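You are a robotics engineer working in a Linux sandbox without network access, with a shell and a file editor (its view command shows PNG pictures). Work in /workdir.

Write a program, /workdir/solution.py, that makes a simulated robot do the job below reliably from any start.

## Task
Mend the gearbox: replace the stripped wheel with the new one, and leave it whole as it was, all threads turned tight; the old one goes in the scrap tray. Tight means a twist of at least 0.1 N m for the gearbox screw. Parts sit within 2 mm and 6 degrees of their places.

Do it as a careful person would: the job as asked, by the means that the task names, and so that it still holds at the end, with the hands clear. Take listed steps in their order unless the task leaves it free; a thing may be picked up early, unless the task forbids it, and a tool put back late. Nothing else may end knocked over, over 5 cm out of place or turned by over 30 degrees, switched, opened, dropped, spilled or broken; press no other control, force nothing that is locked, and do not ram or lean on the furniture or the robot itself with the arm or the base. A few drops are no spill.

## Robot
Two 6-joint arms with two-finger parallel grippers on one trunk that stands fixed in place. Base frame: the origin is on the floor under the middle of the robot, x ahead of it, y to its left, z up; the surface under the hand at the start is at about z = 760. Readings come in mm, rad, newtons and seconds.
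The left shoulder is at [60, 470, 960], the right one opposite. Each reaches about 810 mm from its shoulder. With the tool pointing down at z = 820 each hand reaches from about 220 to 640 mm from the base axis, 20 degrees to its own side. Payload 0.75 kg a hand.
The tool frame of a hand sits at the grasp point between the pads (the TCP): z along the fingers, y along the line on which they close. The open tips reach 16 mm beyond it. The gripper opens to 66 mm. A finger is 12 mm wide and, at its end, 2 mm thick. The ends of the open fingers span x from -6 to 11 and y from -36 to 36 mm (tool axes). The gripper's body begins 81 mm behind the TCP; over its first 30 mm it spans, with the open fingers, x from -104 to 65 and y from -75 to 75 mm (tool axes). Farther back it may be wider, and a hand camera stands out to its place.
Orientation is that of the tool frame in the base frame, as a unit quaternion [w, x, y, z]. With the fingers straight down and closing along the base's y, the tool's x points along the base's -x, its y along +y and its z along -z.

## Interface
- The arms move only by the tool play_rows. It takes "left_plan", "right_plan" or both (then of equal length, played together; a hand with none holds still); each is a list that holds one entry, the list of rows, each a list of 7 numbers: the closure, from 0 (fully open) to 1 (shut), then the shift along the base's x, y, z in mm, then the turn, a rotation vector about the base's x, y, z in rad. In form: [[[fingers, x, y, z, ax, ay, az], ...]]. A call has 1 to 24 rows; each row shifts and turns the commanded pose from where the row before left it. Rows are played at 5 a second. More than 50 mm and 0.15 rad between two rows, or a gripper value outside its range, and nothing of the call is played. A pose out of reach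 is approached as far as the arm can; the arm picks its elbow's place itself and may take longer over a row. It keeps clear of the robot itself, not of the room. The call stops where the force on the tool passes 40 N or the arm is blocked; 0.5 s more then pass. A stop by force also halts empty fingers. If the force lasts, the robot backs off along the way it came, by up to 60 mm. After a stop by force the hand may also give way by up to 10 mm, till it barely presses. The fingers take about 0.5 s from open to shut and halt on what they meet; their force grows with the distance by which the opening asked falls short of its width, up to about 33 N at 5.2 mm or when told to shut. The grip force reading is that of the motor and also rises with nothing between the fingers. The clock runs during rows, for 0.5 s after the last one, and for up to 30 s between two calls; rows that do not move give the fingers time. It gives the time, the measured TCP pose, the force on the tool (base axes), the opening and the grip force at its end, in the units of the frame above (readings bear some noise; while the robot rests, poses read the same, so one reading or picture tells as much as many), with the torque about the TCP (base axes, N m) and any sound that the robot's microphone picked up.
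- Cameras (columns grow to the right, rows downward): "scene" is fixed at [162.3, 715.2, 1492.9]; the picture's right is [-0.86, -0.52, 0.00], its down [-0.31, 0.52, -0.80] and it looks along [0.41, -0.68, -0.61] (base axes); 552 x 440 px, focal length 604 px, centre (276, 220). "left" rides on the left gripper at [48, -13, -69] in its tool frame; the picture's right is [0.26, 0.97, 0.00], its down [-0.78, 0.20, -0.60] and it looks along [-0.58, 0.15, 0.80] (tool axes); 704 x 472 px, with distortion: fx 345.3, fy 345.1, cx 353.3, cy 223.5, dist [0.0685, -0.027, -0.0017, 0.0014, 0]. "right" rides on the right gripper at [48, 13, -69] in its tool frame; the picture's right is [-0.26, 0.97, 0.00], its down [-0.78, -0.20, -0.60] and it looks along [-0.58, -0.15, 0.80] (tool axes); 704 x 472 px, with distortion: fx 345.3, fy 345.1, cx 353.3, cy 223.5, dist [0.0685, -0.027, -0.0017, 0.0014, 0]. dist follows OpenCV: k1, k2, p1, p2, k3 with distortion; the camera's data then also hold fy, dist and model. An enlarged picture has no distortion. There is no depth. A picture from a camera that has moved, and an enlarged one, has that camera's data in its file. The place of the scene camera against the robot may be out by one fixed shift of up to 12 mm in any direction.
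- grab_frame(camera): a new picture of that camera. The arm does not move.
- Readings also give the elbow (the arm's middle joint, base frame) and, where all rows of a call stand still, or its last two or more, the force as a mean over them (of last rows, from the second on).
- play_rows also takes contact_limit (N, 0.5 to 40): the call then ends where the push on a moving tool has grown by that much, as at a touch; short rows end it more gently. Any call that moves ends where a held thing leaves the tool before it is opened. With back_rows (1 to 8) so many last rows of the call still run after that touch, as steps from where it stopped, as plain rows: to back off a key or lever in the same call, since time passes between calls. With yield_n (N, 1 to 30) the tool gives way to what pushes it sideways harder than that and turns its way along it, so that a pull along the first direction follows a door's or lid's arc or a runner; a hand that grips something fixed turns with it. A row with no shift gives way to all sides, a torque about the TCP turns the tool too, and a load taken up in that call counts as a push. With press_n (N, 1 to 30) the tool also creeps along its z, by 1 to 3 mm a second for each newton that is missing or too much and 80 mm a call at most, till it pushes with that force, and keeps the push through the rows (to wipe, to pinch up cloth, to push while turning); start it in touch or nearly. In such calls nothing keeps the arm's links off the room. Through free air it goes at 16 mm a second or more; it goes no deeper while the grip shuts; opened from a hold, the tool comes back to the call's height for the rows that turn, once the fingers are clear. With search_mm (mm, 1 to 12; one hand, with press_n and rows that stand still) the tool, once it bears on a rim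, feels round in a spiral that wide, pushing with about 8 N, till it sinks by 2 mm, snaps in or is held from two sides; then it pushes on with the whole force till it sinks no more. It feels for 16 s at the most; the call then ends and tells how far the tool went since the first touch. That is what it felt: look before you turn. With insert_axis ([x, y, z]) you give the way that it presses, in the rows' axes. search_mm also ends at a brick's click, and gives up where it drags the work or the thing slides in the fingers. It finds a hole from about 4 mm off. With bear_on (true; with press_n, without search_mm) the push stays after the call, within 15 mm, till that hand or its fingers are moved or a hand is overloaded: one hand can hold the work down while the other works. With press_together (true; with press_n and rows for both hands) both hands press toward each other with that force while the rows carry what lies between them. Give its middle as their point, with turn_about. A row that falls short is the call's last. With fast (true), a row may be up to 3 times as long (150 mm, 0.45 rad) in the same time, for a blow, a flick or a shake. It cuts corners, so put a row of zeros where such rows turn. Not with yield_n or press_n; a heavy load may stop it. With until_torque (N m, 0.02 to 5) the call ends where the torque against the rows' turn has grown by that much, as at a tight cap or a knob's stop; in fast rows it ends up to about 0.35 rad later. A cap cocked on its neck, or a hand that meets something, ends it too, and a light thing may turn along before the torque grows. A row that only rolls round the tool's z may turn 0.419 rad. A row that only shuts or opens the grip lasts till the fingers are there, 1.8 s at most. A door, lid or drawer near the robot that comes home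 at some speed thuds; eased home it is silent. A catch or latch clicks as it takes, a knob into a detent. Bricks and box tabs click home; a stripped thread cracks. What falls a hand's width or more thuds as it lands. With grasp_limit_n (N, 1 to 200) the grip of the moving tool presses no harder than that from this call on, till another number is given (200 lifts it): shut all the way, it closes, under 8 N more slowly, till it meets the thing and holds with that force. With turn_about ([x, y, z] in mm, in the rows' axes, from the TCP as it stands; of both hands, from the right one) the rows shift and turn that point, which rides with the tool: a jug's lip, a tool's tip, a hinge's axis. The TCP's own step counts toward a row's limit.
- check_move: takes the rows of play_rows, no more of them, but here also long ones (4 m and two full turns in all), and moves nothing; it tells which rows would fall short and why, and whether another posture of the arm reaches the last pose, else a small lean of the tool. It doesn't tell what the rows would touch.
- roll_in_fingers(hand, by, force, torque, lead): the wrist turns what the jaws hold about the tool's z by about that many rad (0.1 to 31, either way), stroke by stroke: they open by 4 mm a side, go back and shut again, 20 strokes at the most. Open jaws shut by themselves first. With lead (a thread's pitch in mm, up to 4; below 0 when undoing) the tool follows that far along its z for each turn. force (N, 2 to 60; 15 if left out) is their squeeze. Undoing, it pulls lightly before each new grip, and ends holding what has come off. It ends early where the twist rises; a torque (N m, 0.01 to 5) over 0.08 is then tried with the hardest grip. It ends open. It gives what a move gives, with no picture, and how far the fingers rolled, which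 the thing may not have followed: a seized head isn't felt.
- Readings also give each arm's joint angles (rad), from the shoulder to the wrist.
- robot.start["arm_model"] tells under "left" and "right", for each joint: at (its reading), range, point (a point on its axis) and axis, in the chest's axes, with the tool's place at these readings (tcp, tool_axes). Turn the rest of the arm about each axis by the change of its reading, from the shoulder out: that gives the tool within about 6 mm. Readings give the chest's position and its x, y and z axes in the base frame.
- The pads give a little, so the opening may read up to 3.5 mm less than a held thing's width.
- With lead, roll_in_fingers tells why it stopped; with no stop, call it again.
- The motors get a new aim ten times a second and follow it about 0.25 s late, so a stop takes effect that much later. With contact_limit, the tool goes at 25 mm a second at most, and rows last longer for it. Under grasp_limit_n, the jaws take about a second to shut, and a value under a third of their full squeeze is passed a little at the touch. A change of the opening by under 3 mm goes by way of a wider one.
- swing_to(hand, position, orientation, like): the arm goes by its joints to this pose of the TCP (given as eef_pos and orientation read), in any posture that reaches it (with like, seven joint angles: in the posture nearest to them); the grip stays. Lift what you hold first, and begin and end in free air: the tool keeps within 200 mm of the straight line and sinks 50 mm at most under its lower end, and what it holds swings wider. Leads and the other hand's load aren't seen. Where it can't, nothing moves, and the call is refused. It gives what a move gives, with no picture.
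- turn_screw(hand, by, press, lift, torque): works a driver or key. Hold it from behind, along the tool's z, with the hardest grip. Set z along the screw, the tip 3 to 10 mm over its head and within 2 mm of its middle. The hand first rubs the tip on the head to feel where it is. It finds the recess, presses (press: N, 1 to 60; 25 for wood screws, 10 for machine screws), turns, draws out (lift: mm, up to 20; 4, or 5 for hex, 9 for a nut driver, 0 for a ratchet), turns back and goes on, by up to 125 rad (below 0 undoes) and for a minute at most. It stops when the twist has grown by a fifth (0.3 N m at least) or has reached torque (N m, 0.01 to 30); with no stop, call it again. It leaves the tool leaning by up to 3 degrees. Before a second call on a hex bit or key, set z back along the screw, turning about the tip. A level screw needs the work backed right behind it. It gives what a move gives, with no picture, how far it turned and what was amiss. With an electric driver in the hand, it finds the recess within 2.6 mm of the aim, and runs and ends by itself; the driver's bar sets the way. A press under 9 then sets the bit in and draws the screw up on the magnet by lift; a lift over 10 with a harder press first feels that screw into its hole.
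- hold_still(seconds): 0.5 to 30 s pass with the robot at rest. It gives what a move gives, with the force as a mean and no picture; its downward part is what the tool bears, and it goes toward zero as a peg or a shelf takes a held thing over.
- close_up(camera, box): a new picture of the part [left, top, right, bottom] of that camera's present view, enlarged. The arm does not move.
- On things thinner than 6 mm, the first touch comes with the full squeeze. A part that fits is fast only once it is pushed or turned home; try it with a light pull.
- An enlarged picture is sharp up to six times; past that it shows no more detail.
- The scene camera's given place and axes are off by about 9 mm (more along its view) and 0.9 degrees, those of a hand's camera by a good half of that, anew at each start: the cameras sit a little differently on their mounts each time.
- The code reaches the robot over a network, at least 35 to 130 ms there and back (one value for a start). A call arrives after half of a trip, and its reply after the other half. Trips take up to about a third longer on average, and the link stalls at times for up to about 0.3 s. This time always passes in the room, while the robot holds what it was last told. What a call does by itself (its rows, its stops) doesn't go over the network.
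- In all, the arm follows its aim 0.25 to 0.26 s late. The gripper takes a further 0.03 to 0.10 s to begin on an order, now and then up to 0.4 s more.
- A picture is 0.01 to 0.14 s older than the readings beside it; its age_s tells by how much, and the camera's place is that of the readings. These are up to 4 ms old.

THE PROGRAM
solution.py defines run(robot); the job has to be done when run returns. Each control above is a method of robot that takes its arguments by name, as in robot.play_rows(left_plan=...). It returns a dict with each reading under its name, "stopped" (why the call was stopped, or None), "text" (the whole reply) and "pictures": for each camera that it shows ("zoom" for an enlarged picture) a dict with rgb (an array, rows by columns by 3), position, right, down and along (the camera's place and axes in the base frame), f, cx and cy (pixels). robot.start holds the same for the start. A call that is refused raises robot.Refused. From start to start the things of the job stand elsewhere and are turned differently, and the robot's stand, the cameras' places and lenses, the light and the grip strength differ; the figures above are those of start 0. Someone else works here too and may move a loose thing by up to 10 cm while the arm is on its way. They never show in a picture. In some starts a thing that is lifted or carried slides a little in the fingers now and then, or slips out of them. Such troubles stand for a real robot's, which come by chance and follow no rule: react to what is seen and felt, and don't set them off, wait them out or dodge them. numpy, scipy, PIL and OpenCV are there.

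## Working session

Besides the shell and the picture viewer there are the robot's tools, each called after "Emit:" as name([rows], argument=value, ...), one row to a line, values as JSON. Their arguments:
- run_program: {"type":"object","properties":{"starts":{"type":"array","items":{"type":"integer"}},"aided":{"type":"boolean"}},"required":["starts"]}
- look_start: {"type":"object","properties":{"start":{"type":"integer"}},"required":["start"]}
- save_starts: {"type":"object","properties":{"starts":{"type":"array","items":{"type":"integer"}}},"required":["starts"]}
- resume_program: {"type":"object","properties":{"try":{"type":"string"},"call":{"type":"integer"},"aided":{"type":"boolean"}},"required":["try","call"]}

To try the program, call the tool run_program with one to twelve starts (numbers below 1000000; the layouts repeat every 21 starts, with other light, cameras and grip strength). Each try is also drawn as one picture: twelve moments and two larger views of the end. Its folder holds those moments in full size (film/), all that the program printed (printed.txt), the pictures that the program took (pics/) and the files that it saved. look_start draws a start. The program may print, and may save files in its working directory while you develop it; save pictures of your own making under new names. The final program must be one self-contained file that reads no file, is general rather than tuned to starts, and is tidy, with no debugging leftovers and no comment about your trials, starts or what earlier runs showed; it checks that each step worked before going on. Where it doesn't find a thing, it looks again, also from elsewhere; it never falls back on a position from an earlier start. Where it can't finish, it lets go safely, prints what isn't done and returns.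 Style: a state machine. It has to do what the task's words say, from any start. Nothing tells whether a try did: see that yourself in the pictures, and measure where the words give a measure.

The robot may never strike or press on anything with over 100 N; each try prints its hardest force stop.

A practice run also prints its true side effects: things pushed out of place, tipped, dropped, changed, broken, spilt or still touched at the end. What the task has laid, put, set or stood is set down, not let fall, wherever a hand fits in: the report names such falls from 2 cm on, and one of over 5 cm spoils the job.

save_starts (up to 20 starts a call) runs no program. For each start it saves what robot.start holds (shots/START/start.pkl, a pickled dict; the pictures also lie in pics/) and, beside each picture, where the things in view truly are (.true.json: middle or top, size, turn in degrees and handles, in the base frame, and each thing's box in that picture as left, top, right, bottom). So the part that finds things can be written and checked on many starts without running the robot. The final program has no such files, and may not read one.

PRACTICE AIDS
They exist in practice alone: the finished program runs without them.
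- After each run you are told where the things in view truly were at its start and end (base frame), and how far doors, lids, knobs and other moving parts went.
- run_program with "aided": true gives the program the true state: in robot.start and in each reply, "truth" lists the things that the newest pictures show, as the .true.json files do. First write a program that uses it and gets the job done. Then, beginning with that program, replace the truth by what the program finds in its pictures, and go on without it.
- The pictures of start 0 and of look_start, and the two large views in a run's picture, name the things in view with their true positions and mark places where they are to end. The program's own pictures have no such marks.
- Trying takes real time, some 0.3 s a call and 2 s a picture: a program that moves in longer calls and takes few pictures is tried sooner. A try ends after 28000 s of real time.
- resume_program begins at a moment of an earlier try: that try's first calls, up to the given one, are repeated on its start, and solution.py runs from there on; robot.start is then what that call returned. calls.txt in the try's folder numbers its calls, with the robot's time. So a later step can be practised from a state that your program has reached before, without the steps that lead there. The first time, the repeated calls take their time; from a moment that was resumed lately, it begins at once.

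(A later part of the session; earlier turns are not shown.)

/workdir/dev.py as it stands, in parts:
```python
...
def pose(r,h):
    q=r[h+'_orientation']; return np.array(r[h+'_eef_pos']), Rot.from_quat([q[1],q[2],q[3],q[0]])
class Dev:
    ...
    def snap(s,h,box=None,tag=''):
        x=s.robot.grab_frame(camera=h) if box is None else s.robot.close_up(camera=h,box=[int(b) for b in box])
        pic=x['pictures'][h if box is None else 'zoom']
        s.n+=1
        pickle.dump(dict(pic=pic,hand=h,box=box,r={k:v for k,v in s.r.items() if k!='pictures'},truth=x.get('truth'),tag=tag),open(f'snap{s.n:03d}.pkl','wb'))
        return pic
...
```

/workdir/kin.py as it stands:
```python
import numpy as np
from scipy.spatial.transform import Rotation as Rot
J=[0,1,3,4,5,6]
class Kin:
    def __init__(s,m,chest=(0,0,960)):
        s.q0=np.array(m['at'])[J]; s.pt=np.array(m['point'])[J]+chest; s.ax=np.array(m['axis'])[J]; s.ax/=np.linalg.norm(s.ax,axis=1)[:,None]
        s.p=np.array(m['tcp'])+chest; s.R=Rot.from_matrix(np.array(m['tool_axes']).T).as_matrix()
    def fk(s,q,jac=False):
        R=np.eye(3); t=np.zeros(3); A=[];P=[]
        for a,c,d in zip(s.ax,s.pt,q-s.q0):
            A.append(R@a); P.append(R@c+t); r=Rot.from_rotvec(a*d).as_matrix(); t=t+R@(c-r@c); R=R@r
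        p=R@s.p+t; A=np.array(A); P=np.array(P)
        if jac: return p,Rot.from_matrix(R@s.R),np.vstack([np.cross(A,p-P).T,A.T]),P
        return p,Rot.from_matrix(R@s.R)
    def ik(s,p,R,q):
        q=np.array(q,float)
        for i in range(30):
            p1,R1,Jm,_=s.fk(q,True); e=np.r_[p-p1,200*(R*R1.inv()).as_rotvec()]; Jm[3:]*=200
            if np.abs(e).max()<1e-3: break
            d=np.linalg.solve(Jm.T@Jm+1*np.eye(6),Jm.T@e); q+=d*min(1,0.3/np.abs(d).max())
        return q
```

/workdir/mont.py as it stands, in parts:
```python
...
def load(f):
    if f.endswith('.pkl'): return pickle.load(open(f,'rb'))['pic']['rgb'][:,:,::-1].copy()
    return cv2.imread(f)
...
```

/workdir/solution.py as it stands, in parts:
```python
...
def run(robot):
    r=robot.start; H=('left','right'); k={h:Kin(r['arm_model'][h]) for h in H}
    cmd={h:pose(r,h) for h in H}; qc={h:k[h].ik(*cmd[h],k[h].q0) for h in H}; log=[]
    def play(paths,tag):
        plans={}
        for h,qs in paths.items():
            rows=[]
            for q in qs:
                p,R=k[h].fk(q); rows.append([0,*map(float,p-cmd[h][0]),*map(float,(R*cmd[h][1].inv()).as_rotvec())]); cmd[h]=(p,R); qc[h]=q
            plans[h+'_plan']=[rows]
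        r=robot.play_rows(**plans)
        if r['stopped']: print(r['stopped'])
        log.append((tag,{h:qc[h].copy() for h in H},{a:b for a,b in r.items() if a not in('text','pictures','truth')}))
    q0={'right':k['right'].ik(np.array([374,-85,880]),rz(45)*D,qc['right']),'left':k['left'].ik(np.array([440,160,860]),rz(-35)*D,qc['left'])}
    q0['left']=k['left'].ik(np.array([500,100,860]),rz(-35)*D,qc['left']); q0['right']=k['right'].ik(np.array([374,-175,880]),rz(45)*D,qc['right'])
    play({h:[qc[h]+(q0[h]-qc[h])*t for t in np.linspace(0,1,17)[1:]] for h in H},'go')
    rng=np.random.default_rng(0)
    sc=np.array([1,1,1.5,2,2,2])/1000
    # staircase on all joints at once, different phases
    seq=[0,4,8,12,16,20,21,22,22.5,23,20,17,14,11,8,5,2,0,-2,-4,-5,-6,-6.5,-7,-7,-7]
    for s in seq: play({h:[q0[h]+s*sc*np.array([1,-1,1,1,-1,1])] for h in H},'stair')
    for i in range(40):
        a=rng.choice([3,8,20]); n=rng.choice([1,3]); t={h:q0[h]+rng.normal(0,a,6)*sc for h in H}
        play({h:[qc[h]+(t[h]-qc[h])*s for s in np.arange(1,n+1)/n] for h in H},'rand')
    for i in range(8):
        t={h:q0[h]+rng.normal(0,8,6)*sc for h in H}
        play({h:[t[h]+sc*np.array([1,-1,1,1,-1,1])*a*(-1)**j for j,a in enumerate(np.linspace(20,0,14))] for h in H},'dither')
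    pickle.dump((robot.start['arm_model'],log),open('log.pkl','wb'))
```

Emit:
run_program(starts=[0,1,3], aided=true)

```text
start 0: the program ran to its end; ended at 92 s after 75 calls; force stops 0; side effects: none; picture: runs/007_start0/film.png
truly, at the start (base frame, mm): wheel middle [479.0, 178.0, 786.0], turned 69.0 degrees; gearbox cover middle [405.0, -10.0, 824.0], turned -125.0 degrees; gearbox screw middle [437.0, 35.0, 812.0], turned -90.0 degrees; gearbox screw middle [374.0, -55.0, 812.0], turned -90.0 degrees; scrap top [500.0, -280.0, 776.0], turned -90.0 degrees; yellow stubby screwdriver middle [375.0, -261.0, 820.0], turned 96.0 degrees; spare wiper motor middle [423.0, -69.0, 802.0], turned -90.0 degrees; gearbox kit board middle [445.0, -30.0, 784.0], turned -90.0 degrees; scrap tray middle [500.0, -280.0, 785.0], turned -90.0 degrees; red motor switch middle [638.0, -260.0, 878.0], turned to 12.0 degrees (shut -12.0, open 12.0); black switch box middle [638.0, -260.0, 865.0], turned -90.0 degrees
truly, at the end (base frame, mm): wheel middle [479.0, 178.0, 786.0], turned 69.0 degrees; gearbox cover middle [405.0, -10.0, 824.0], turned -125.0 degrees; gearbox screw middle [437.0, 35.0, 812.0], turned -90.0 degrees; gearbox screw middle [374.0, -55.0, 812.0], turned -90.0 degrees; scrap top [500.0, -280.0, 776.0], turned -90.0 degrees; yellow stubby screwdriver middle [375.0, -261.0, 820.0], turned 96.0 degrees; spare wiper motor middle [423.0, -69.0, 802.0], turned -90.0 degrees; gearbox kit board middle [445.0, -30.0, 784.0], turned -90.0 degrees; scrap tray middle [500.0, -280.0, 785.0], turned -90.0 degrees; gearbox leaflet middle [724.0, 256.0, 893.0], turned -91.0 degrees; red motor switch middle [638.0, -260.0, 878.0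], turned to 12.0 degrees (shut -12.0, open 12.0); black switch box middle [638.0, -260.0, 865.0], turned -90.0 degrees; red battery lead middle [693.0, -100.0, 880.0]; red supply lead middle [650.0, -400.0, 861.0]; red crocodile clip middle [759.0, -128.0, 963.0], turned -85.0 degrees; lead battery middle [793.0, -131.0, 908.0], turned -85.0 degrees
truly, parts that move: red motor switch turns from -12 (shut) to 12 (open) degrees: 12 at the start, 12 to 12 on the way, 12 at the end

start 1: the program ran to its end; ended at 91 s after 75 calls; force stops 0; side effects: none; picture: runs/007_start1/film.png
truly, at the start (base frame, mm): wheel middle [407.0, 101.0, 786.0], turned 125.0 degrees; gearbox cover middle [405.0, -60.0, 824.0], turned -125.0 degrees; gearbox screw middle [437.0, -15.0, 812.0], turned -90.0 degrees; gearbox screw middle [374.0, -105.0, 812.0], turned -90.0 degrees; scrap top [500.0, -330.0, 776.0], turned -90.0 degrees; yellow stubby screwdriver middle [375.0, -311.0, 820.0], turned 96.0 degrees; spare wiper motor middle [423.0, -119.0, 802.0], turned -90.0 degrees; gearbox kit board middle [445.0, -80.0, 784.0], turned -90.0 degrees; scrap tray middle [500.0, -330.0, 785.0], turned -90.0 degrees; red motor switch middle [638.0, -310.0, 878.0], turned to 12.0 degrees (shut -12.0, open 12.0); black switch box middle [638.0, -310.0, 865.0], turned -90.0 degrees
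truly, at the end (base frame, mm): wheel middle [407.0, 101.0, 786.0], turned 125.0 degrees; gearbox cover middle [405.0, -60.0, 824.0], turned -125.0 degrees; gearbox screw middle [437.0, -15.0, 812.0], turned -90.0 degrees; gearbox screw middle [374.0, -105.0, 812.0], turned -90.0 degrees; scrap top [500.0, -330.0, 776.0], turned -90.0 degrees; spare wiper motor middle [423.0, -119.0, 802.0], turned -90.0 degrees; yellow stubby screwdriver middle [375.0, -311.0, 820.0], turned 96.0 degrees; gearbox kit board middle [445.0, -80.0, 784.0], turned -90.0 degrees; scrap tray middle [500.0, -330.0, 785.0], turned -90.0 degrees; gearbox leaflet middle [743.0, 229.0, 893.0], turned -85.0 degrees; red motor switch middle [638.0, -310.0, 878.0], turned to 12.0 degrees (shut -12.0, open 12.0); black switch box middle [638.0, -310.0, 865.0], turned -90.0 degrees; red battery lead middle [693.0, -150.0, 880.0]; red supply lead middle [650.0, -450.0, 861.0]; red crocodile clip middle [759.0, -178.0, 963.0], turned -85.0 degrees; black battery lead middle [751.0, -327.0, 895.0]
truly, parts that move: red motor switch turns from -12 (shut) to 12 (open) degrees: 12 at the start, 12 to 12 on the way, 12 at the end

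start 3: the program ran to its end; ended at 92 s after 75 calls; force stops 0; side effects: none; picture: runs/007_start3/film.png
truly, at the start (base frame, mm): wheel middle [361.0, 225.0, 786.0], turned 8.0 degrees; gearbox cover middle [355.0, 90.0, 824.0], turned -125.0 degrees; gearbox screw middle [387.0, 135.0, 812.0], turned -90.0 degrees; gearbox screw middle [324.0, 45.0, 812.0], turned -90.0 degrees; scrap top [450.0, -180.0, 776.0], turned -90.0 degrees; yellow stubby screwdriver middle [325.0, -161.0, 820.0], turned 96.0 degrees; spare wiper motor middle [373.0, 31.0, 802.0], turned -90.0 degrees; scrap tray middle [450.0, -180.0, 785.0], turned -90.0 degrees; gearbox kit board middle [395.0, 70.0, 784.0], turned -90.0 degrees; red motor switch middle [588.0, -160.0, 878.0], turned to 12.0 degrees (shut -12.0, open 12.0); black switch box middle [588.0, -160.0, 865.0], turned -90.0 degrees; red battery lead middle [643.0, 0.0, 880.0]; red crocodile clip middle [709.0, -28.0, 963.0], turned -85.0 degrees; red supply lead middle [600.0, -300.0, 861.0]; black battery lead middle [701.0, -177.0, 895.0]; loose-ended white wire middle [704.0, -224.0, 880.0]
truly, at the end (base frame, mm): wheel middle [361.0, 225.0, 786.0], turned 8.0 degrees; gearbox cover middle [355.0, 90.0, 824.0], turned -125.0 degrees; gearbox screw middle [387.0, 135.0, 812.0], turned -90.0 degrees; gearbox screw middle [324.0, 45.0, 812.0], turned -90.0 degrees; scrap top [450.0, -180.0, 776.0], turned -90.0 degrees; yellow stubby screwdriver middle [327.0, -163.0, 820.0], turned 42.0 degrees; scrap tray middle [450.0, -180.0, 785.0], turned -90.0 degrees; gearbox kit board middle [395.0, 70.0, 784.0], turned -90.0 degrees; spare wiper motor middle [373.0, 31.0, 802.0], turned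 -90.0 degrees; red battery lead middle [643.0, 0.0, 880.0]; black switch box middle [588.0, -160.0, 865.0], turned -90.0 degrees; red supply lead middle [600.0, -300.0, 861.0]; red crocodile clip middle [709.0, -28.0, 963.0], turned -85.0 degrees; lead battery middle [743.0, -31.0, 908.0], turned -85.0 degrees; grey usb cable middle [790.0, 39.0, 801.0]; gearbox leaflet middle [677.0, 352.0, 893.0], turned -91.0 degrees
truly, parts that move: red motor switch turns from -12 (shut) to 12 (open) degrees: 12 at the start, 12 to 12 on the way, 12 at the end
```

```bash
cd /workdir; ls runs; cat > fr1.py <<'E'
from dev import *
from kin import *
import sys
np.set_printoptions(precision=1,suppress=True,linewidth=200,floatmode='fixed')
am,log=pickle.load(open(sys.argv[1]+'/log.pkl','rb')); h=sys.argv[2]; k=Kin(am[h]); prev=None
for tag,qc,r in log:
    q=k.ik(*pose(r,h),np.array(r[h+'_joint angles'])[J]); Jm=k.fk(q,True)[2]; tau=Jm[:3].T@np.array(r[h+'_wrist_force'])/1000+Jm[3:].T@np.array(r[h+'_torque'])
    f=lambda a:' '.join('%6.1f'%x for x in a)
    if prev: print(tag[:2],'dc',f((qc[h]-prev[0])*1000),'| dq',f((q-prev[1])*1000),'| lag',f((qc[h]-q)*1000),'| tau',' '.join('%5.2f'%x for x in tau))
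    prev=(qc[h],q)
print(q)
E
python3 fr1.py $(ls -d runs/*_start0 | tail -1) right
```

```text
002_start1
003_start0
004_start0
005_start0
006_start0
007_start0
007_start1
007_start3
st dc    0.0    0.0    0.0   -0.0    0.0    0.0 | dq    0.2    0.1    0.6    0.0   -0.7    0.1 | lag    6.2    7.7    2.0  -19.1   -9.9   11.6 | tau  0.37 -1.39 -1.24  0.24 -0.19  0.10
st dc    4.0   -4.0    6.0    8.0   -8.0    8.0 | dq    0.6    0.6    6.6    3.5  -10.5    1.4 | lag    9.6    3.2    1.4  -14.7   -7.4   18.2 | tau  0.06 -0.85 -1.68 -0.10 -0.74 -0.13
st dc    4.0   -4.0    6.0    8.0   -8.0    8.0 | dq    0.0   -0.7    6.7   13.6   -8.3    4.3 | lag   13.6   -0.1    0.7  -20.2   -7.1   21.9 | tau -0.12 -0.97 -1.79 -0.16 -0.75 -0.08
st dc    4.0   -4.0    6.0    8.0   -8.0    8.0 | dq    4.9   -0.4    3.4    2.9   -2.0    9.7 | lag   12.8   -3.7    3.4  -15.2  -13.1   20.2 | tau -0.12 -0.65 -2.00 -0.25 -1.06 -0.18
st dc    4.0   -4.0    6.0    8.0   -8.0    8.0 | dq    3.7   -0.3    9.8   11.6  -11.5    6.7 | lag   13.0   -7.4   -0.5  -18.8   -9.6   21.5 | tau -0.61  0.00 -2.56 -0.41 -1.76 -0.15
st dc    4.0   -4.0    6.0    8.0   -8.0    8.0 | dq    1.1    0.2    0.7   10.2   -0.1   -0.1 | lag   15.9  -11.6    4.8  -21.0  -17.5   29.5 | tau -0.77 -0.34 -3.17 -0.42 -2.05 -0.16
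st dc    1.0   -1.0    1.5    2.0   -2.0    2.0 | dq    3.0   -1.5    7.0    0.7  -10.4   11.2 | lag   13.9  -11.1   -0.7  -19.6   -9.1   20.3 | tau -0.17  0.17 -2.91 -0.09 -2.01 -0.11
st dc    1.0   -1.0    1.5    2.0   -2.0    2.0 | dq    2.7   -0.4   -0.1   -0.0    0.4    2.7 | lag   12.3  -11.7    0.9  -17.6  -11.5   19.6 | tau -0.26  0.04 -2.25 -0.19 -1.51 -0.15
st dc    0.5   -0.5    0.8    1.0   -1.0    1.0 | dq    0.2   -0.2    0.3    0.0   -0.1    0.2 | lag   12.6  -12.0    1.3  -16.6  -12.4   20.5 | tau -0.19  0.53 -1.98 -0.12 -1.54 -0.10
st dc    0.5   -0.5    0.8    1.0   -1.0    1.0 | dq    2.2   -0.3    0.4   -0.0   -0.3    2.2 | lag   10.9  -12.2    1.6  -15.6  -13.1   19.3 | tau  0.08  0.68 -1.95 -0.04 -1.55 -0.13
st dc   -3.0    3.0   -4.5   -6.0    6.0   -6.0 | dq   -0.2   -0.2    0.3    0.0   -0.1   -0.2 | lag    8.1   -9.0   -3.2  -21.6   -7.0   13.5 | tau  0.01  0.72 -1.62  0.05 -1.42 -0.03
st dc   -3.0    3.0   -4.5   -6.0    6.0   -6.0 | dq   -0.0   -0.2    0.5   -4.8    5.7   -3.9 | lag    5.1   -5.8   -8.2  -22.8   -6.7   11.4 | tau  0.61  0.97  0.83  0.39  0.10  0.11
st dc   -3.0    3.0   -4.5   -6.0    6.0   -6.0 | dq   -2.7   -1.2    0.6   -4.8    6.7   -6.5 | lag    4.8   -1.7  -13.3  -24.0   -7.4   11.9 | tau  0.05  1.32  1.88  0.16  0.65  0.16
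st dc   -3.0    3.0   -4.5   -6.0    6.0   -6.0 | dq   -2.4   -0.6    0.4   -7.2    0.7   -6.0 | lag    4.2    1.9  -18.2  -22.8   -2.1   11.9 | tau  0.05  0.97  1.65  0.21  0.71  0.15
st dc   -3.0    3.0   -4.5   -6.0    6.0   -6.0 | dq   -4.5    0.8   -8.6   -3.7   11.3   -8.7 | lag    5.7    4.1  -14.1  -25.1   -7.5   14.6 | tau  0.38  1.00  2.60  0.31  1.31  0.16
st dc   -3.0    3.0   -4.5   -6.0    6.0   -6.0 | dq   -0.5   -0.7   -0.4   -5.1    0.8   -6.3 | lag    3.3    7.8  -18.1  -26.0   -2.3   14.9 | tau  0.44  0.77  2.68  0.28  1.46  0.11
st dc   -3.0    3.0   -4.5   -6.0    6.0   -6.0 | dq   -4.1    1.7  -10.4   -8.6   11.6   -2.4 | lag    4.3    9.1  -12.2  -23.4   -7.9   11.3 | tau  0.23  0.06  1.70  0.23  1.21  0.11
st dc   -2.0    2.0   -3.0   -4.0    4.0   -4.0 | dq   -1.0    1.4   -0.3   -2.7    4.1   -1.5 | lag    3.3    9.7  -14.8  -24.7   -8.1    8.8 | tau  0.33  0.53  2.98  0.25  1.77  0.12
st dc   -2.0    2.0   -3.0   -4.0    4.0   -4.0 | dq   -4.8    3.5   -7.1   -2.9    8.9   -9.7 | lag    6.1    8.2  -10.7  -25.8  -13.0   14.5 | tau -0.05  0.75  3.26  0.13  1.92  0.14
st dc   -2.0    2.0   -3.0   -4.0    4.0   -4.0 | dq   -0.6    0.7    0.3   -4.2    0.4   -1.3 | lag    4.7    9.5  -14.0  -25.6   -9.3   11.7 | tau  0.29  0.77  3.26  0.24  1.82  0.12
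st dc   -1.0    1.0   -1.5   -2.0    2.0   -2.0 | dq   -1.6    2.6   -2.3   -1.4    2.3   -2.8 | lag    5.2    7.9  -13.3  -26.2   -9.6   12.5 | tau -0.07  0.68  3.05  0.13  1.81  0.15
st dc   -1.0    1.0   -1.5   -2.0    2.0   -2.0 | dq   -2.1   -0.7    0.7   -3.0   -1.2   -5.2 | lag    6.3    9.6  -15.5  -25.2   -6.4   15.7 | tau  0.13  0.61  2.59  0.19  1.56  0.14
st dc   -0.5    0.5   -0.8   -1.0    1.0   -1.0 | dq   -0.6    0.3   -0.9   -0.0    0.6   -0.6 | lag    6.4    9.8  -15.4  -26.2   -6.0   15.3 | tau  0.25  0.55  2.41  0.29  1.48  0.15
st dc   -0.5    0.5   -0.8   -1.0    1.0   -1.0 | dq   -0.9    0.0   -0.0    2.1   -0.6   -1.8 | lag    6.8   10.3  -16.1  -29.3   -4.4   16.1 | tau  0.15  0.51  2.45  0.21  1.55  0.15
st dc    0.0    0.0    0.0    0.0    0.0    0.0 | dq   -0.0   -0.5   -0.4   -0.0    0.8    0.0 | lag    6.8   10.8  -15.7  -29.3   -5.2   16.1 | tau  0.14  0.88  2.59  0.21  1.46  0.14
st dc    0.0    0.0    0.0    0.0    0.0    0.0 | dq   -0.2    0.2   -0.3   -0.0    0.1   -0.2 | lag    7.0   10.5  -15.3  -29.3   -5.3   16.3 | tau -0.13  0.78  2.42  0.10  1.40  0.11
ra dc   25.9  -21.1  -27.5  -10.9  -12.3  -79.0 | dq   17.4    0.7  -35.2  -13.7   -1.3  -79.4 | lag   15.5  -11.2   -7.6  -26.5  -16.4   16.7 | tau -0.05  1.72  2.02  0.19  0.67  0.17
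ra dc  -20.0   25.0   30.0   30.6   12.8   94.5 | dq   -9.7    2.8   20.5   22.1    3.3   87.9 | lag    5.3   10.9    1.9  -18.0   -6.9   23.3 | tau  0.13 -1.50 -1.33 -0.14 -0.21 -0.14
ra dc    5.4   -9.2   12.2  -16.1  -16.5   11.0 | dq   -0.9    1.3    5.6   -9.0   -6.2   13.8 | lag   11.5    0.4    8.5  -25.1  -17.3   20.5 | tau  0.04 -1.22 -1.81  0.02 -0.64 -0.05
ra dc    7.3   14.0   17.4   31.5    7.8  -31.9 | dq    7.1    4.9   25.9   22.4    0.4  -18.7 | lag   11.7    9.5   -0.0  -16.0   -9.8    7.4 | tau -0.23 -1.25 -1.37 -0.09 -0.34  0.05
ra dc  -24.9  -24.4  -56.7   48.5  -25.6   32.5 | dq  -20.2   -1.7  -43.2   52.6  -25.2   15.5 | lag    7.1  -13.3  -13.6  -20.1  -10.2   24.4 | tau  0.41  2.14  1.93 -0.12  0.38 -0.15
ra dc   33.3   -3.6   89.8 -122.4   -6.6   24.2 | dq   26.1   -5.8   73.7 -116.0   -6.6   25.0 | lag   14.3  -11.1    2.5  -26.5  -10.2   23.7 | tau -0.17  0.44 -2.41 -0.09 -1.80 -0.07
ra dc   -7.5   24.0  -15.8   22.6   94.0  -48.9 | dq    0.3   -0.9    2.9   15.0   86.5  -37.7 | lag    6.6   13.8  -16.3  -18.8   -2.7   12.5 | tau  0.13  0.35  2.50  0.06  1.48  0.09
ra dc  -16.6  -15.8  -36.6   36.1  -68.6    5.0 | dq  -14.9    2.0  -43.5   37.0  -53.8   -1.5 | lag    4.8   -4.1   -9.4  -19.7  -17.4   19.1 | tau  0.10  1.55  2.52 -0.15  1.14 -0.14
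ra dc    4.9    3.6    0.2    5.2  -11.1   29.2 | dq   -0.4    0.1   -0.7    7.7  -17.0   23.6 | lag   10.1   -0.6   -8.5  -22.2  -11.6   24.6 | tau -0.05  0.80  0.68 -0.23  0.18 -0.14
ra dc   -2.0   -5.6  -19.5   -7.0    3.0  -39.2 | dq   -0.1   -0.9  -16.7   -9.3    1.7  -21.6 | lag    8.3   -5.2  -11.3  -19.9  -10.3    7.0 | tau -0.13  1.77  2.27 -0.05  0.73  0.07
ra dc    4.5   -0.9   22.6   -2.1   11.6   18.7 | dq    0.6    0.1    7.7    0.5   11.0    4.9 | lag   12.3   -6.3    3.6  -22.5   -9.7   20.8 | tau -0.52 -0.46 -2.64 -0.18 -1.68 -0.07
ra dc   -9.2    8.8  -31.0  -22.5   -3.0  -61.6 | dq   -3.2   -0.2  -11.5  -18.2   -3.5  -55.8 | lag    6.2    2.7  -15.9  -26.7   -9.2   15.0 | tau  0.04  1.26  2.65  0.25  1.32  0.18
ra dc    3.9   12.9   24.9   21.8  -23.3   85.8 | dq    0.9    4.5    7.1   15.4  -21.1   74.3 | lag    9.2   11.0    1.9  -20.3  -11.4   26.5 | tau  0.11 -0.99 -0.79 -0.13 -0.11 -0.13
ra dc  -27.6    6.0  -57.5  -11.0   15.6  -68.1 | dq  -25.7    9.3  -42.3   -4.6   14.2  -53.7 | lag    7.3    7.8  -13.2  -26.7  -10.0   12.1 | tau -0.34  0.68  3.41  0.04  2.03  0.14
ra dc   20.0  -59.5   18.8   53.1    6.2   30.4 | dq   15.4  -38.9    6.6   41.6    1.9   21.2 | lag   11.9  -12.7   -1.0  -15.2   -5.7   21.2 | tau  0.38 -0.06 -3.07  0.07 -2.17 -0.09
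ra dc  -22.6   53.5   63.4  -62.5    8.6  -40.4 | dq  -18.4   27.7   63.7  -51.5    9.3  -35.1 | lag    7.6   13.1   -1.3  -26.2   -6.5   16.0 | tau  0.03 -1.24 -1.04  0.22 -0.23  0.14
ra dc   43.4  -14.7  -41.0  -15.6  116.1   48.6 | dq   38.4    0.9  -26.9  -20.3  116.3   47.3 | lag   12.6   -2.5  -15.4  -21.5   -6.7   17.3 | tau -0.20  1.41  1.78 -0.06  0.51 -0.09
ra dc  -20.8  -20.0   -4.2  -24.2  -74.5   66.7 | dq  -13.3   -7.9   -7.7  -24.4  -64.7   61.7 | lag    5.2  -14.6  -11.9  -21.3  -16.4   22.3 | tau  0.23  1.87  1.18  0.16  0.02 -0.06
ra dc    6.7   26.9   15.1   87.1  -45.0  -69.7 | dq    0.0    2.2    2.7   79.5  -51.3  -58.2 | lag   11.8   10.2    0.5  -13.7  -10.1   10.7 | tau -0.21 -1.58 -1.54 -0.01 -0.33  0.08
ra dc   18.9   10.2  -14.2  -21.6  -36.4   99.9 | dq   15.7   10.9    0.7   -7.6  -36.4   82.3 | lag   15.0    9.6  -14.4  -27.7  -10.1   28.4 | tau  0.14  0.56  3.08  0.02  1.83 -0.09
ra dc  -19.8  -45.4   -4.8  103.7   74.9 -125.1 | dq   -7.3  -16.2   -8.4   88.1   70.4 -102.0 | lag    2.5  -19.6  -10.8  -12.1   -5.7    5.3 | tau  0.55  2.00  1.31  0.15  0.01  0.09
ra dc    5.1   27.2   23.8 -113.4  -59.3   32.0 | dq   -1.0   -0.5   11.4  -97.2  -56.1   10.3 | lag    8.5    8.2    1.7  -28.3   -8.8   26.9 | tau -0.10 -1.21 -1.45  0.01 -0.41 -0.05
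ra dc   13.7  -18.1   17.9   -8.5   29.7  -51.1 | dq   12.1    0.9   11.7  -14.8   34.7  -31.2 | lag   10.1  -10.7    7.8  -21.9  -13.8    7.0 | tau  0.07 -0.24 -2.67  0.24 -1.83  0.16
ra dc  -16.3   14.1  -16.2   18.3  -16.3   43.0 | dq  -11.6    0.2    0.8   19.1  -19.8   27.9 | lag    5.5    3.2   -9.2  -22.7  -10.3   22.2 | tau  0.24  0.43  1.89 -0.15  1.22 -0.15
ra dc   14.7   12.0  -17.4  -50.7   16.3   45.7 | dq    5.3    0.4   -5.0  -44.5    6.3   39.0 | lag   14.9   14.8  -21.6  -28.9   -0.3   28.8 | tau -0.06  0.68  3.04 -0.00  1.75 -0.09
ra dc  -11.6   -7.6   18.3   42.0  -10.1  -44.7 | dq   -2.9    2.3   -3.2   34.5   -2.0  -31.9 | lag    6.2    4.9   -0.0  -21.4   -8.5   16.0 | tau  0.17 -0.67 -1.35  0.06 -0.56  0.05
ra dc   -6.2    0.1   -1.7   12.2    1.8   -2.7 | dq   -2.2   -1.7    4.4    5.8   -0.2   -0.4 | lag    2.1    6.7   -6.1  -15.0   -6.5   13.6 | tau  0.25 -0.36  0.08 -0.03  0.13 -0.05
ra dc    6.8    3.6   -6.1    1.8    1.9    6.9 | dq   -0.2    1.1   -1.3    3.6    3.3    0.0 | lag    9.2    9.2  -10.9  -16.7   -7.8   20.5 | tau  0.10  0.29  2.23 -0.19  1.45 -0.18
ra dc  -10.4   11.7   47.2  -55.8  -29.8   40.0 | dq   -6.4    9.0   31.8  -46.3  -25.6   34.7 | lag    5.2   11.9    4.5  -26.2  -12.0   25.7 | tau -0.01 -1.16 -1.13 -0.00 -0.19 -0.04
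ra dc    5.5  -16.1  -45.4   40.1   18.1  -35.5 | dq   -1.2   -0.4  -24.3   36.6   14.8  -27.5 | lag   11.9   -3.8  -16.6  -22.8   -8.7   17.7 | tau -0.06  1.57  2.08  0.00  0.69  0.12
ra dc  -19.5    8.7   17.7  -10.7   29.4  -59.7 | dq  -12.5    1.1   -4.6   -9.1   33.7  -58.3 | lag    4.8    3.8    5.7  -24.4  -13.1   16.2 | tau  0.21 -0.95 -1.39  0.29 -0.62  0.18
ra dc   22.3    1.6  -17.2  -33.1  -35.5   60.5 | dq   13.4    1.1   -5.1  -31.7  -26.1   50.1 | lag   13.8    4.2   -6.5  -25.8  -22.5   26.6 | tau -0.28  0.90  2.97 -0.07  1.73 -0.06
ra dc   -1.3   -2.5    2.3   40.7   11.2    3.5 | dq    0.4    0.5   -0.6   35.6   -0.6    5.6 | lag   12.1    1.2   -3.6  -20.8  -10.6   24.5 | tau  0.22  0.30  0.43 -0.08  0.08 -0.12
ra dc  -11.1    4.5    0.8   -1.9   12.9   10.5 | dq   -1.5   -0.5    0.7   -2.3   11.2   14.9 | lag    2.4    6.3   -3.5  -20.3   -8.9   20.1 | tau  0.19 -0.33 -0.08  0.03  0.00 -0.08
ra dc   11.9  -10.0    2.7   13.7  -12.6  -19.1 | dq   -0.5   -0.6    2.2   13.9   -8.1  -13.2 | lag   14.9   -3.1   -2.9  -20.4  -13.4   14.3 | tau -0.18  0.38  0.01 -0.06 -0.15  0.10
ra dc   -3.1    2.5    2.9   -3.1   -4.2    1.3 | dq    0.1   -0.7    0.2   -2.3   -5.1   -3.4 | lag   11.7    0.1   -0.2  -21.2  -12.4   19.0 | tau -0.38  0.03 -0.96 -0.16 -0.60 -0.08
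ra dc   14.4   -6.6   -7.8  -64.4   12.2    9.5 | dq   14.3   -0.3    0.1  -59.4    6.8    6.6 | lag   11.8   -6.2   -8.2  -26.2   -7.0   21.9 | tau -0.07  1.43  0.76 -0.04 -0.15 -0.10
ra dc   15.9    3.2  -20.7   68.1    1.3  -35.8 | dq   14.1    0.8  -16.3   60.6    6.2  -24.2 | lag   13.7   -3.8  -12.6  -18.8  -12.0   10.3 | tau -0.19  1.89  2.64 -0.14  0.93  0.08
ra dc  -25.7   -5.1   20.4    1.7   -6.9   27.0 | dq  -17.0   -0.1    4.3    2.2   -4.8   14.2 | lag    4.9   -8.8    3.6  -19.2  -14.0   23.1 | tau  0.08 -0.59 -2.93 -0.08 -1.79 -0.11
ra dc    9.0   -2.7   26.4   22.7  -29.2   -2.2 | dq    0.1   -1.1   26.0   21.1  -27.3    0.2 | lag   13.8  -10.4    4.0  -17.7  -16.0   20.7 | tau -0.26 -0.03 -2.94 -0.14 -1.92 -0.10
di dc    4.2   10.1  -24.4   -6.9   37.4    8.2 | dq    9.3   -2.9  -11.4   -4.1   27.9   14.6 | lag    8.8    2.6   -8.9  -20.5   -6.4   14.2 | tau -0.04 -0.22 -0.82 -0.01 -0.39  0.06
di dc  -23.8  -16.0   -2.1  -18.7   10.5   -1.4 | dq  -24.5   -8.5   -3.6  -18.4    9.9   -3.2 | lag    9.5   -4.9   -7.5  -20.8   -5.8   16.0 | tau  0.01  0.75 -0.34  0.10 -0.47  0.04
di dc   15.6    9.7    7.6    2.1  -40.5   -1.7 | dq   15.2   -0.7   10.8   -0.6  -41.8   -4.0 | lag    9.9    5.5  -10.6  -18.1   -4.5   18.3 | tau  0.33  0.21  0.29  0.17  0.22 -0.06
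di dc   -5.3   16.1   -6.3    0.9   42.0    5.7 | dq   -2.5   15.4   -7.6    5.3   45.7    8.2 | lag    7.0    6.2   -9.3  -22.4   -8.3   15.9 | tau  0.22  0.25  1.20  0.09  0.74  0.10
di dc   -7.3   -1.9   -0.4  -13.3  -20.7  -19.6 | dq   -8.0    1.6   -5.3  -16.8  -18.4  -22.0 | lag    7.7    2.6   -4.3  -19.0  -10.6   18.4 | tau -0.32 -0.10 -0.17 -0.12 -0.03 -0.04
di dc   -0.7   -6.7  -10.0   16.1  -25.6    2.2 | dq    0.1   -1.5   -8.4   18.5  -27.9    6.6 | lag    6.8   -2.6   -5.9  -21.4   -8.3   13.9 | tau  0.29  0.57 -0.30  0.09 -0.36  0.02
di dc   -5.6   -3.0   -1.5  -32.2   20.7   45.3 | dq   -8.6   -3.3   -2.1  -33.1   24.4   43.6 | lag    9.8   -2.3   -5.3  -20.5  -12.1   15.6 | tau -0.12  0.66  0.32 -0.06 -0.10  0.03
di dc   14.6   -0.6   11.6   11.2   -0.4  -48.8 | dq   15.6   -1.0   10.3    9.3   -3.8  -55.9 | lag    8.8   -1.9   -4.1  -18.6   -8.7   22.7 | tau  0.00  0.14 -1.11 -0.00 -0.72 -0.09
[ 0.7  0.4  1.7  0.0  1.1 -0.1]
```

```bash
cd /workdir; python3 - <<'E'
s=open('solution.py').read()
a=s.index("    # staircase"); b=s.index("    pickle.dump")
s=s[:a]+'''    u=np.array([1,1,1,1,1,1]); dead=np.array([4,11,8,4,3,5])/1000; jump=np.array([4,5,8,5,6,8])/1000
    for tag,B,prof in (('A',1.5,[1,1,0]),('B',1.5,[1,1,.66,.33,0]),('C',3,[1,1,.5,0]),('D',3,[1,1,.5,.2,.07,0]),('E',1.5,[-.3,1,0])):
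        for i in range(12):
            t={h:q0[h]+rng.normal(0,2,6)*sc for h in H}
            play({h:[t[h]-u*(2*dead+B*jump)*a for a in prof] for h in H},tag)
'''+s[b:]
s=s.replace("[374,-175,880]","[374,-105,900]")
open('solution.py','w').write(s)
E
cat > fr2.py <<'E'
from dev import *
from kin import *
import sys,glob
np.set_printoptions(precision=2,suppress=True,linewidth=200,floatmode='fixed')
for d in sorted(glob.glob(f'runs/{sys.argv[1]}_*')):
  am,log=pickle.load(open(d+'/log.pkl','rb'))
  for h in ('left','right'):
    k=Kin(am[h]); E={}
    for tag,qc,r in log:
        p,R=pose(r,h); pc,Rc=k.fk(qc[h]); E.setdefault(tag,[]).append(np.r_[p-pc,(np.array(r[h+'_joint angles'])[J]-qc[h])*1000])
    for t,e in E.items():
        e=np.array(e)[1:]
        if len(e): print(d[5:],h[0],t,'mean',e.mean(0),'sd',e.std(0))
E
```

```text
(no output)
```

Emit:
run_program(starts=[0,1], aided=true)

```text
start 0: the program ran to its end; ended at 91 s after 61 calls; force stops 0; side effects: none; picture: runs/008_start0/film.png
truly, at the start (base frame, mm): wheel middle [479.0, 178.0, 786.0], turned 69.0 degrees; gearbox cover middle [405.0, -10.0, 824.0], turned -125.0 degrees; gearbox screw middle [437.0, 35.0, 812.0], turned -90.0 degrees; gearbox screw middle [374.0, -55.0, 812.0], turned -90.0 degrees; scrap top [500.0, -280.0, 776.0], turned -90.0 degrees; yellow stubby screwdriver middle [375.0, -261.0, 820.0], turned 96.0 degrees; spare wiper motor middle [423.0, -69.0, 802.0], turned -90.0 degrees; gearbox kit board middle [445.0, -30.0, 784.0], turned -90.0 degrees; scrap tray middle [500.0, -280.0, 785.0], turned -90.0 degrees; red motor switch middle [638.0, -260.0, 878.0], turned to 12.0 degrees (shut -12.0, open 12.0); black switch box middle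 [638.0, -260.0, 865.0], turned -90.0 degrees
truly, at the end (base frame, mm): wheel middle [479.0, 178.0, 786.0], turned 69.0 degrees; gearbox cover middle [405.0, -10.0, 824.0], turned -125.0 degrees; gearbox screw middle [437.0, 35.0, 812.0], turned -90.0 degrees; gearbox screw middle [374.0, -55.0, 812.0], turned -90.0 degrees; scrap top [500.0, -280.0, 776.0], turned -90.0 degrees; spare wiper motor middle [423.0, -69.0, 802.0], turned -90.0 degrees; gearbox kit board middle [445.0, -30.0, 784.0], turned -90.0 degrees; scrap tray middle [500.0, -280.0, 785.0], turned -90.0 degrees; gearbox leaflet middle [724.0, 256.0, 893.0], turned -91.0 degrees; red battery lead middle [693.0, -100.0, 880.0]; red motor switch middle [638.0, -260.0, 878.0], turned to 12.0 degrees (shut -12.0, open 12.0); black switch box middle [638.0, -260.0, 865.0], turned -90.0 degrees; red crocodile clip middle [759.0, -128.0, 963.0], turned -85.0 degrees; lead battery middle [793.0, -131.0, 908.0], turned -85.0 degrees; grey usb cable middle [840.0, -61.0, 801.0]; red supply lead middle [650.0, -400.0, 861.0]
truly, parts that move: red motor switch turns from -12 (shut) to 12 (open) degrees: 12 at the start, 12 to 12 on the way, 12 at the end

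start 1: the program ran to its end; ended at 90 s after 61 calls; force stops 0; side effects: none; picture: runs/008_start1/film.png
truly, at the start (base frame, mm): wheel middle [407.0, 101.0, 786.0], turned 125.0 degrees; gearbox cover middle [405.0, -60.0, 824.0], turned -125.0 degrees; gearbox screw middle [437.0, -15.0, 812.0], turned -90.0 degrees; gearbox screw middle [374.0, -105.0, 812.0], turned -90.0 degrees; scrap top [500.0, -330.0, 776.0], turned -90.0 degrees; yellow stubby screwdriver middle [375.0, -311.0, 820.0], turned 96.0 degrees; spare wiper motor middle [423.0, -119.0, 802.0], turned -90.0 degrees; gearbox kit board middle [445.0, -80.0, 784.0], turned -90.0 degrees; scrap tray middle [500.0, -330.0, 785.0], turned -90.0 degrees; red motor switch middle [638.0, -310.0, 878.0], turned to 12.0 degrees (shut -12.0, open 12.0); black switch box middle [638.0, -310.0, 865.0], turned -90.0 degrees
truly, at the end (base frame, mm): wheel middle [407.0, 101.0, 786.0], turned 125.0 degrees; gearbox cover middle [405.0, -60.0, 824.0], turned -125.0 degrees; gearbox screw middle [437.0, -15.0, 812.0], turned -90.0 degrees; gearbox screw middle [374.0, -105.0, 812.0], turned -90.0 degrees; scrap top [500.0, -330.0, 776.0], turned -90.0 degrees; spare wiper motor middle [423.0, -119.0, 802.0], turned -90.0 degrees; gearbox kit board middle [445.0, -80.0, 784.0], turned -90.0 degrees; yellow stubby screwdriver middle [375.0, -311.0, 820.0], turned 96.0 degrees; gearbox leaflet middle [743.0, 229.0, 893.0], turned -85.0 degrees; scrap tray middle [500.0, -330.0, 785.0], turned -90.0 degrees; red battery lead middle [693.0, -150.0, 880.0]; red motor switch middle [638.0, -310.0, 878.0], turned to 12.0 degrees (shut -12.0, open 12.0); black switch box middle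 [638.0, -310.0, 865.0], turned -90.0 degrees; red crocodile clip middle [759.0, -178.0, 963.0], turned -85.0 degrees; grey usb cable middle [840.0, -111.0, 801.0]; lead battery middle [793.0, -181.0, 908.0], turned -85.0 degrees
truly, parts that move: red motor switch turns from -12 (shut) to 12 (open) degrees: 12 at the start, 12 to 12 on the way, 12 at the end
```

```bash
cd /workdir; python3 fr2.py 008; stat -c '%y %n' runs/008*/solution.py runs/008*/log.pkl
```

```text
008_start0 l A mean [  0.80   3.76   1.32 -11.99 -13.74  21.86  17.09  -9.00 -14.22] sd [0.51 0.77 1.06 1.75 3.22 6.75 2.28 5.17 2.24]
008_start0 l B mean [  0.71   3.56   1.43 -11.44 -12.57  19.64  16.80  -7.51 -13.72] sd [0.51 0.27 1.02 1.00 1.75 3.37 1.69 2.55 2.00]
008_start0 l C mean [  0.61   2.88   2.27 -10.55 -13.18  17.78  17.25  -7.10 -14.54] sd [0.82 0.41 0.87 0.88 3.84 8.58 2.31 5.11 2.20]
008_start0 l D mean [  0.20   3.26   1.43 -10.91 -12.49  19.47  17.83  -6.03 -13.96] sd [0.68 0.43 0.89 0.57 3.04 4.70 1.75 4.66 1.37]
008_start0 l E mean [ -0.47   3.50  -1.99 -10.56  -6.09  18.43  18.17  -5.30 -13.71] sd [0.61 0.60 2.44 1.00 3.16 7.66 2.30 6.41 2.82]
008_start0 r A mean [  1.57  -1.71   3.85 -12.37  -7.77   0.20  18.27   3.20 -18.77] sd [0.60 0.69 0.77 1.72 1.33 3.46 2.39 2.53 3.84]
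008_start0 r B mean [  1.59  -2.01   3.52 -12.76  -8.18   1.01  18.03   3.68 -19.22] sd [0.58 0.28 0.82 0.95 1.93 2.92 1.86 2.56 2.60]
008_start0 r C mean [  1.56  -1.75   4.16 -11.18  -9.29   1.44  15.23   2.73 -19.07] sd [0.32 0.50 0.38 1.59 1.96 2.72 2.36 3.11 2.49]
008_start0 r D mean [  1.02  -1.93   3.95 -10.34  -9.01   1.84  15.51   4.51 -14.85] sd [0.47 0.49 0.41 0.80 1.80 2.35 1.08 2.10 1.62]
008_start0 r E mean [  0.70  -2.26   1.69 -10.81  -5.07   2.73  17.37   4.03 -17.07] sd [0.37 0.42 1.03 0.82 1.78 3.33 1.85 3.37 2.74]
008_start1 l A mean [  1.31   4.42   4.55 -13.44 -13.67  11.57  16.02   2.14 -14.42] sd [ 1.35  1.92  3.12  3.26  7.12 15.55  2.72  9.16  4.37]
008_start1 l B mean [  0.20   5.77   2.15 -14.25 -20.04  32.07  17.54  -9.55 -14.55] sd [1.49 0.74 2.36 1.62 2.70 9.48 1.05 4.81 2.37]
008_start1 l C mean [  0.23   4.56   4.28 -12.92 -21.65  27.22  18.63  -7.60 -14.01] sd [ 1.58  1.15  2.19  2.86  8.69 16.48  1.94  9.09  3.44]
008_start1 l D mean [ -0.91   5.74   2.97 -13.45 -22.78  34.37  18.76  -6.62 -13.52] sd [1.12 0.69 2.03 1.35 4.61 8.29 2.05 6.46 2.15]
008_start1 l E mean [ -1.26   4.73   0.41 -11.47 -16.11  30.05  18.82  -7.34 -13.90] sd [ 1.80  1.15  3.99  1.47  5.96 16.00  1.23  8.82  1.85]
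008_start1 r A mean [  0.22  -2.82   1.99 -10.12 -12.90  14.24  14.33  -7.76 -16.36] sd [1.22 1.00 1.39 2.49 4.21 6.16 1.97 4.14 2.78]
008_start1 r B mean [  1.35  -2.80   1.55 -11.78 -10.13  11.23  14.18  -7.73 -16.36] sd [0.65 1.05 1.26 2.18 2.90 5.14 2.04 3.38 2.16]
008_start1 r C mean [  1.50  -3.35   1.34 -12.11 -11.61  14.84  12.74 -10.96 -18.39] sd [0.90 1.05 1.15 2.25 2.36 3.67 1.30 2.92 2.41]
008_start1 r D mean [  0.78  -3.33   2.08 -11.81 -13.05  14.33  14.84  -7.45 -17.63] sd [0.76 1.00 0.75 1.29 3.06 5.54 1.27 4.16 2.89]
008_start1 r E mean [  0.02  -2.53  -0.17  -9.19  -7.30  12.59  13.60  -7.39 -15.49] sd [0.68 0.95 1.54 2.03 2.22 4.61 2.63 3.06 3.10]
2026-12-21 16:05:06.212780500 +0000 runs/008_start0/solution.py
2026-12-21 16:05:07.601531501 +0000 runs/008_start1/solution.py
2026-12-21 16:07:00.329784183 +0000 runs/008_start0/log.pkl
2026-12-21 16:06:58.013784104 +0000 runs/008_start1/log.pkl
```

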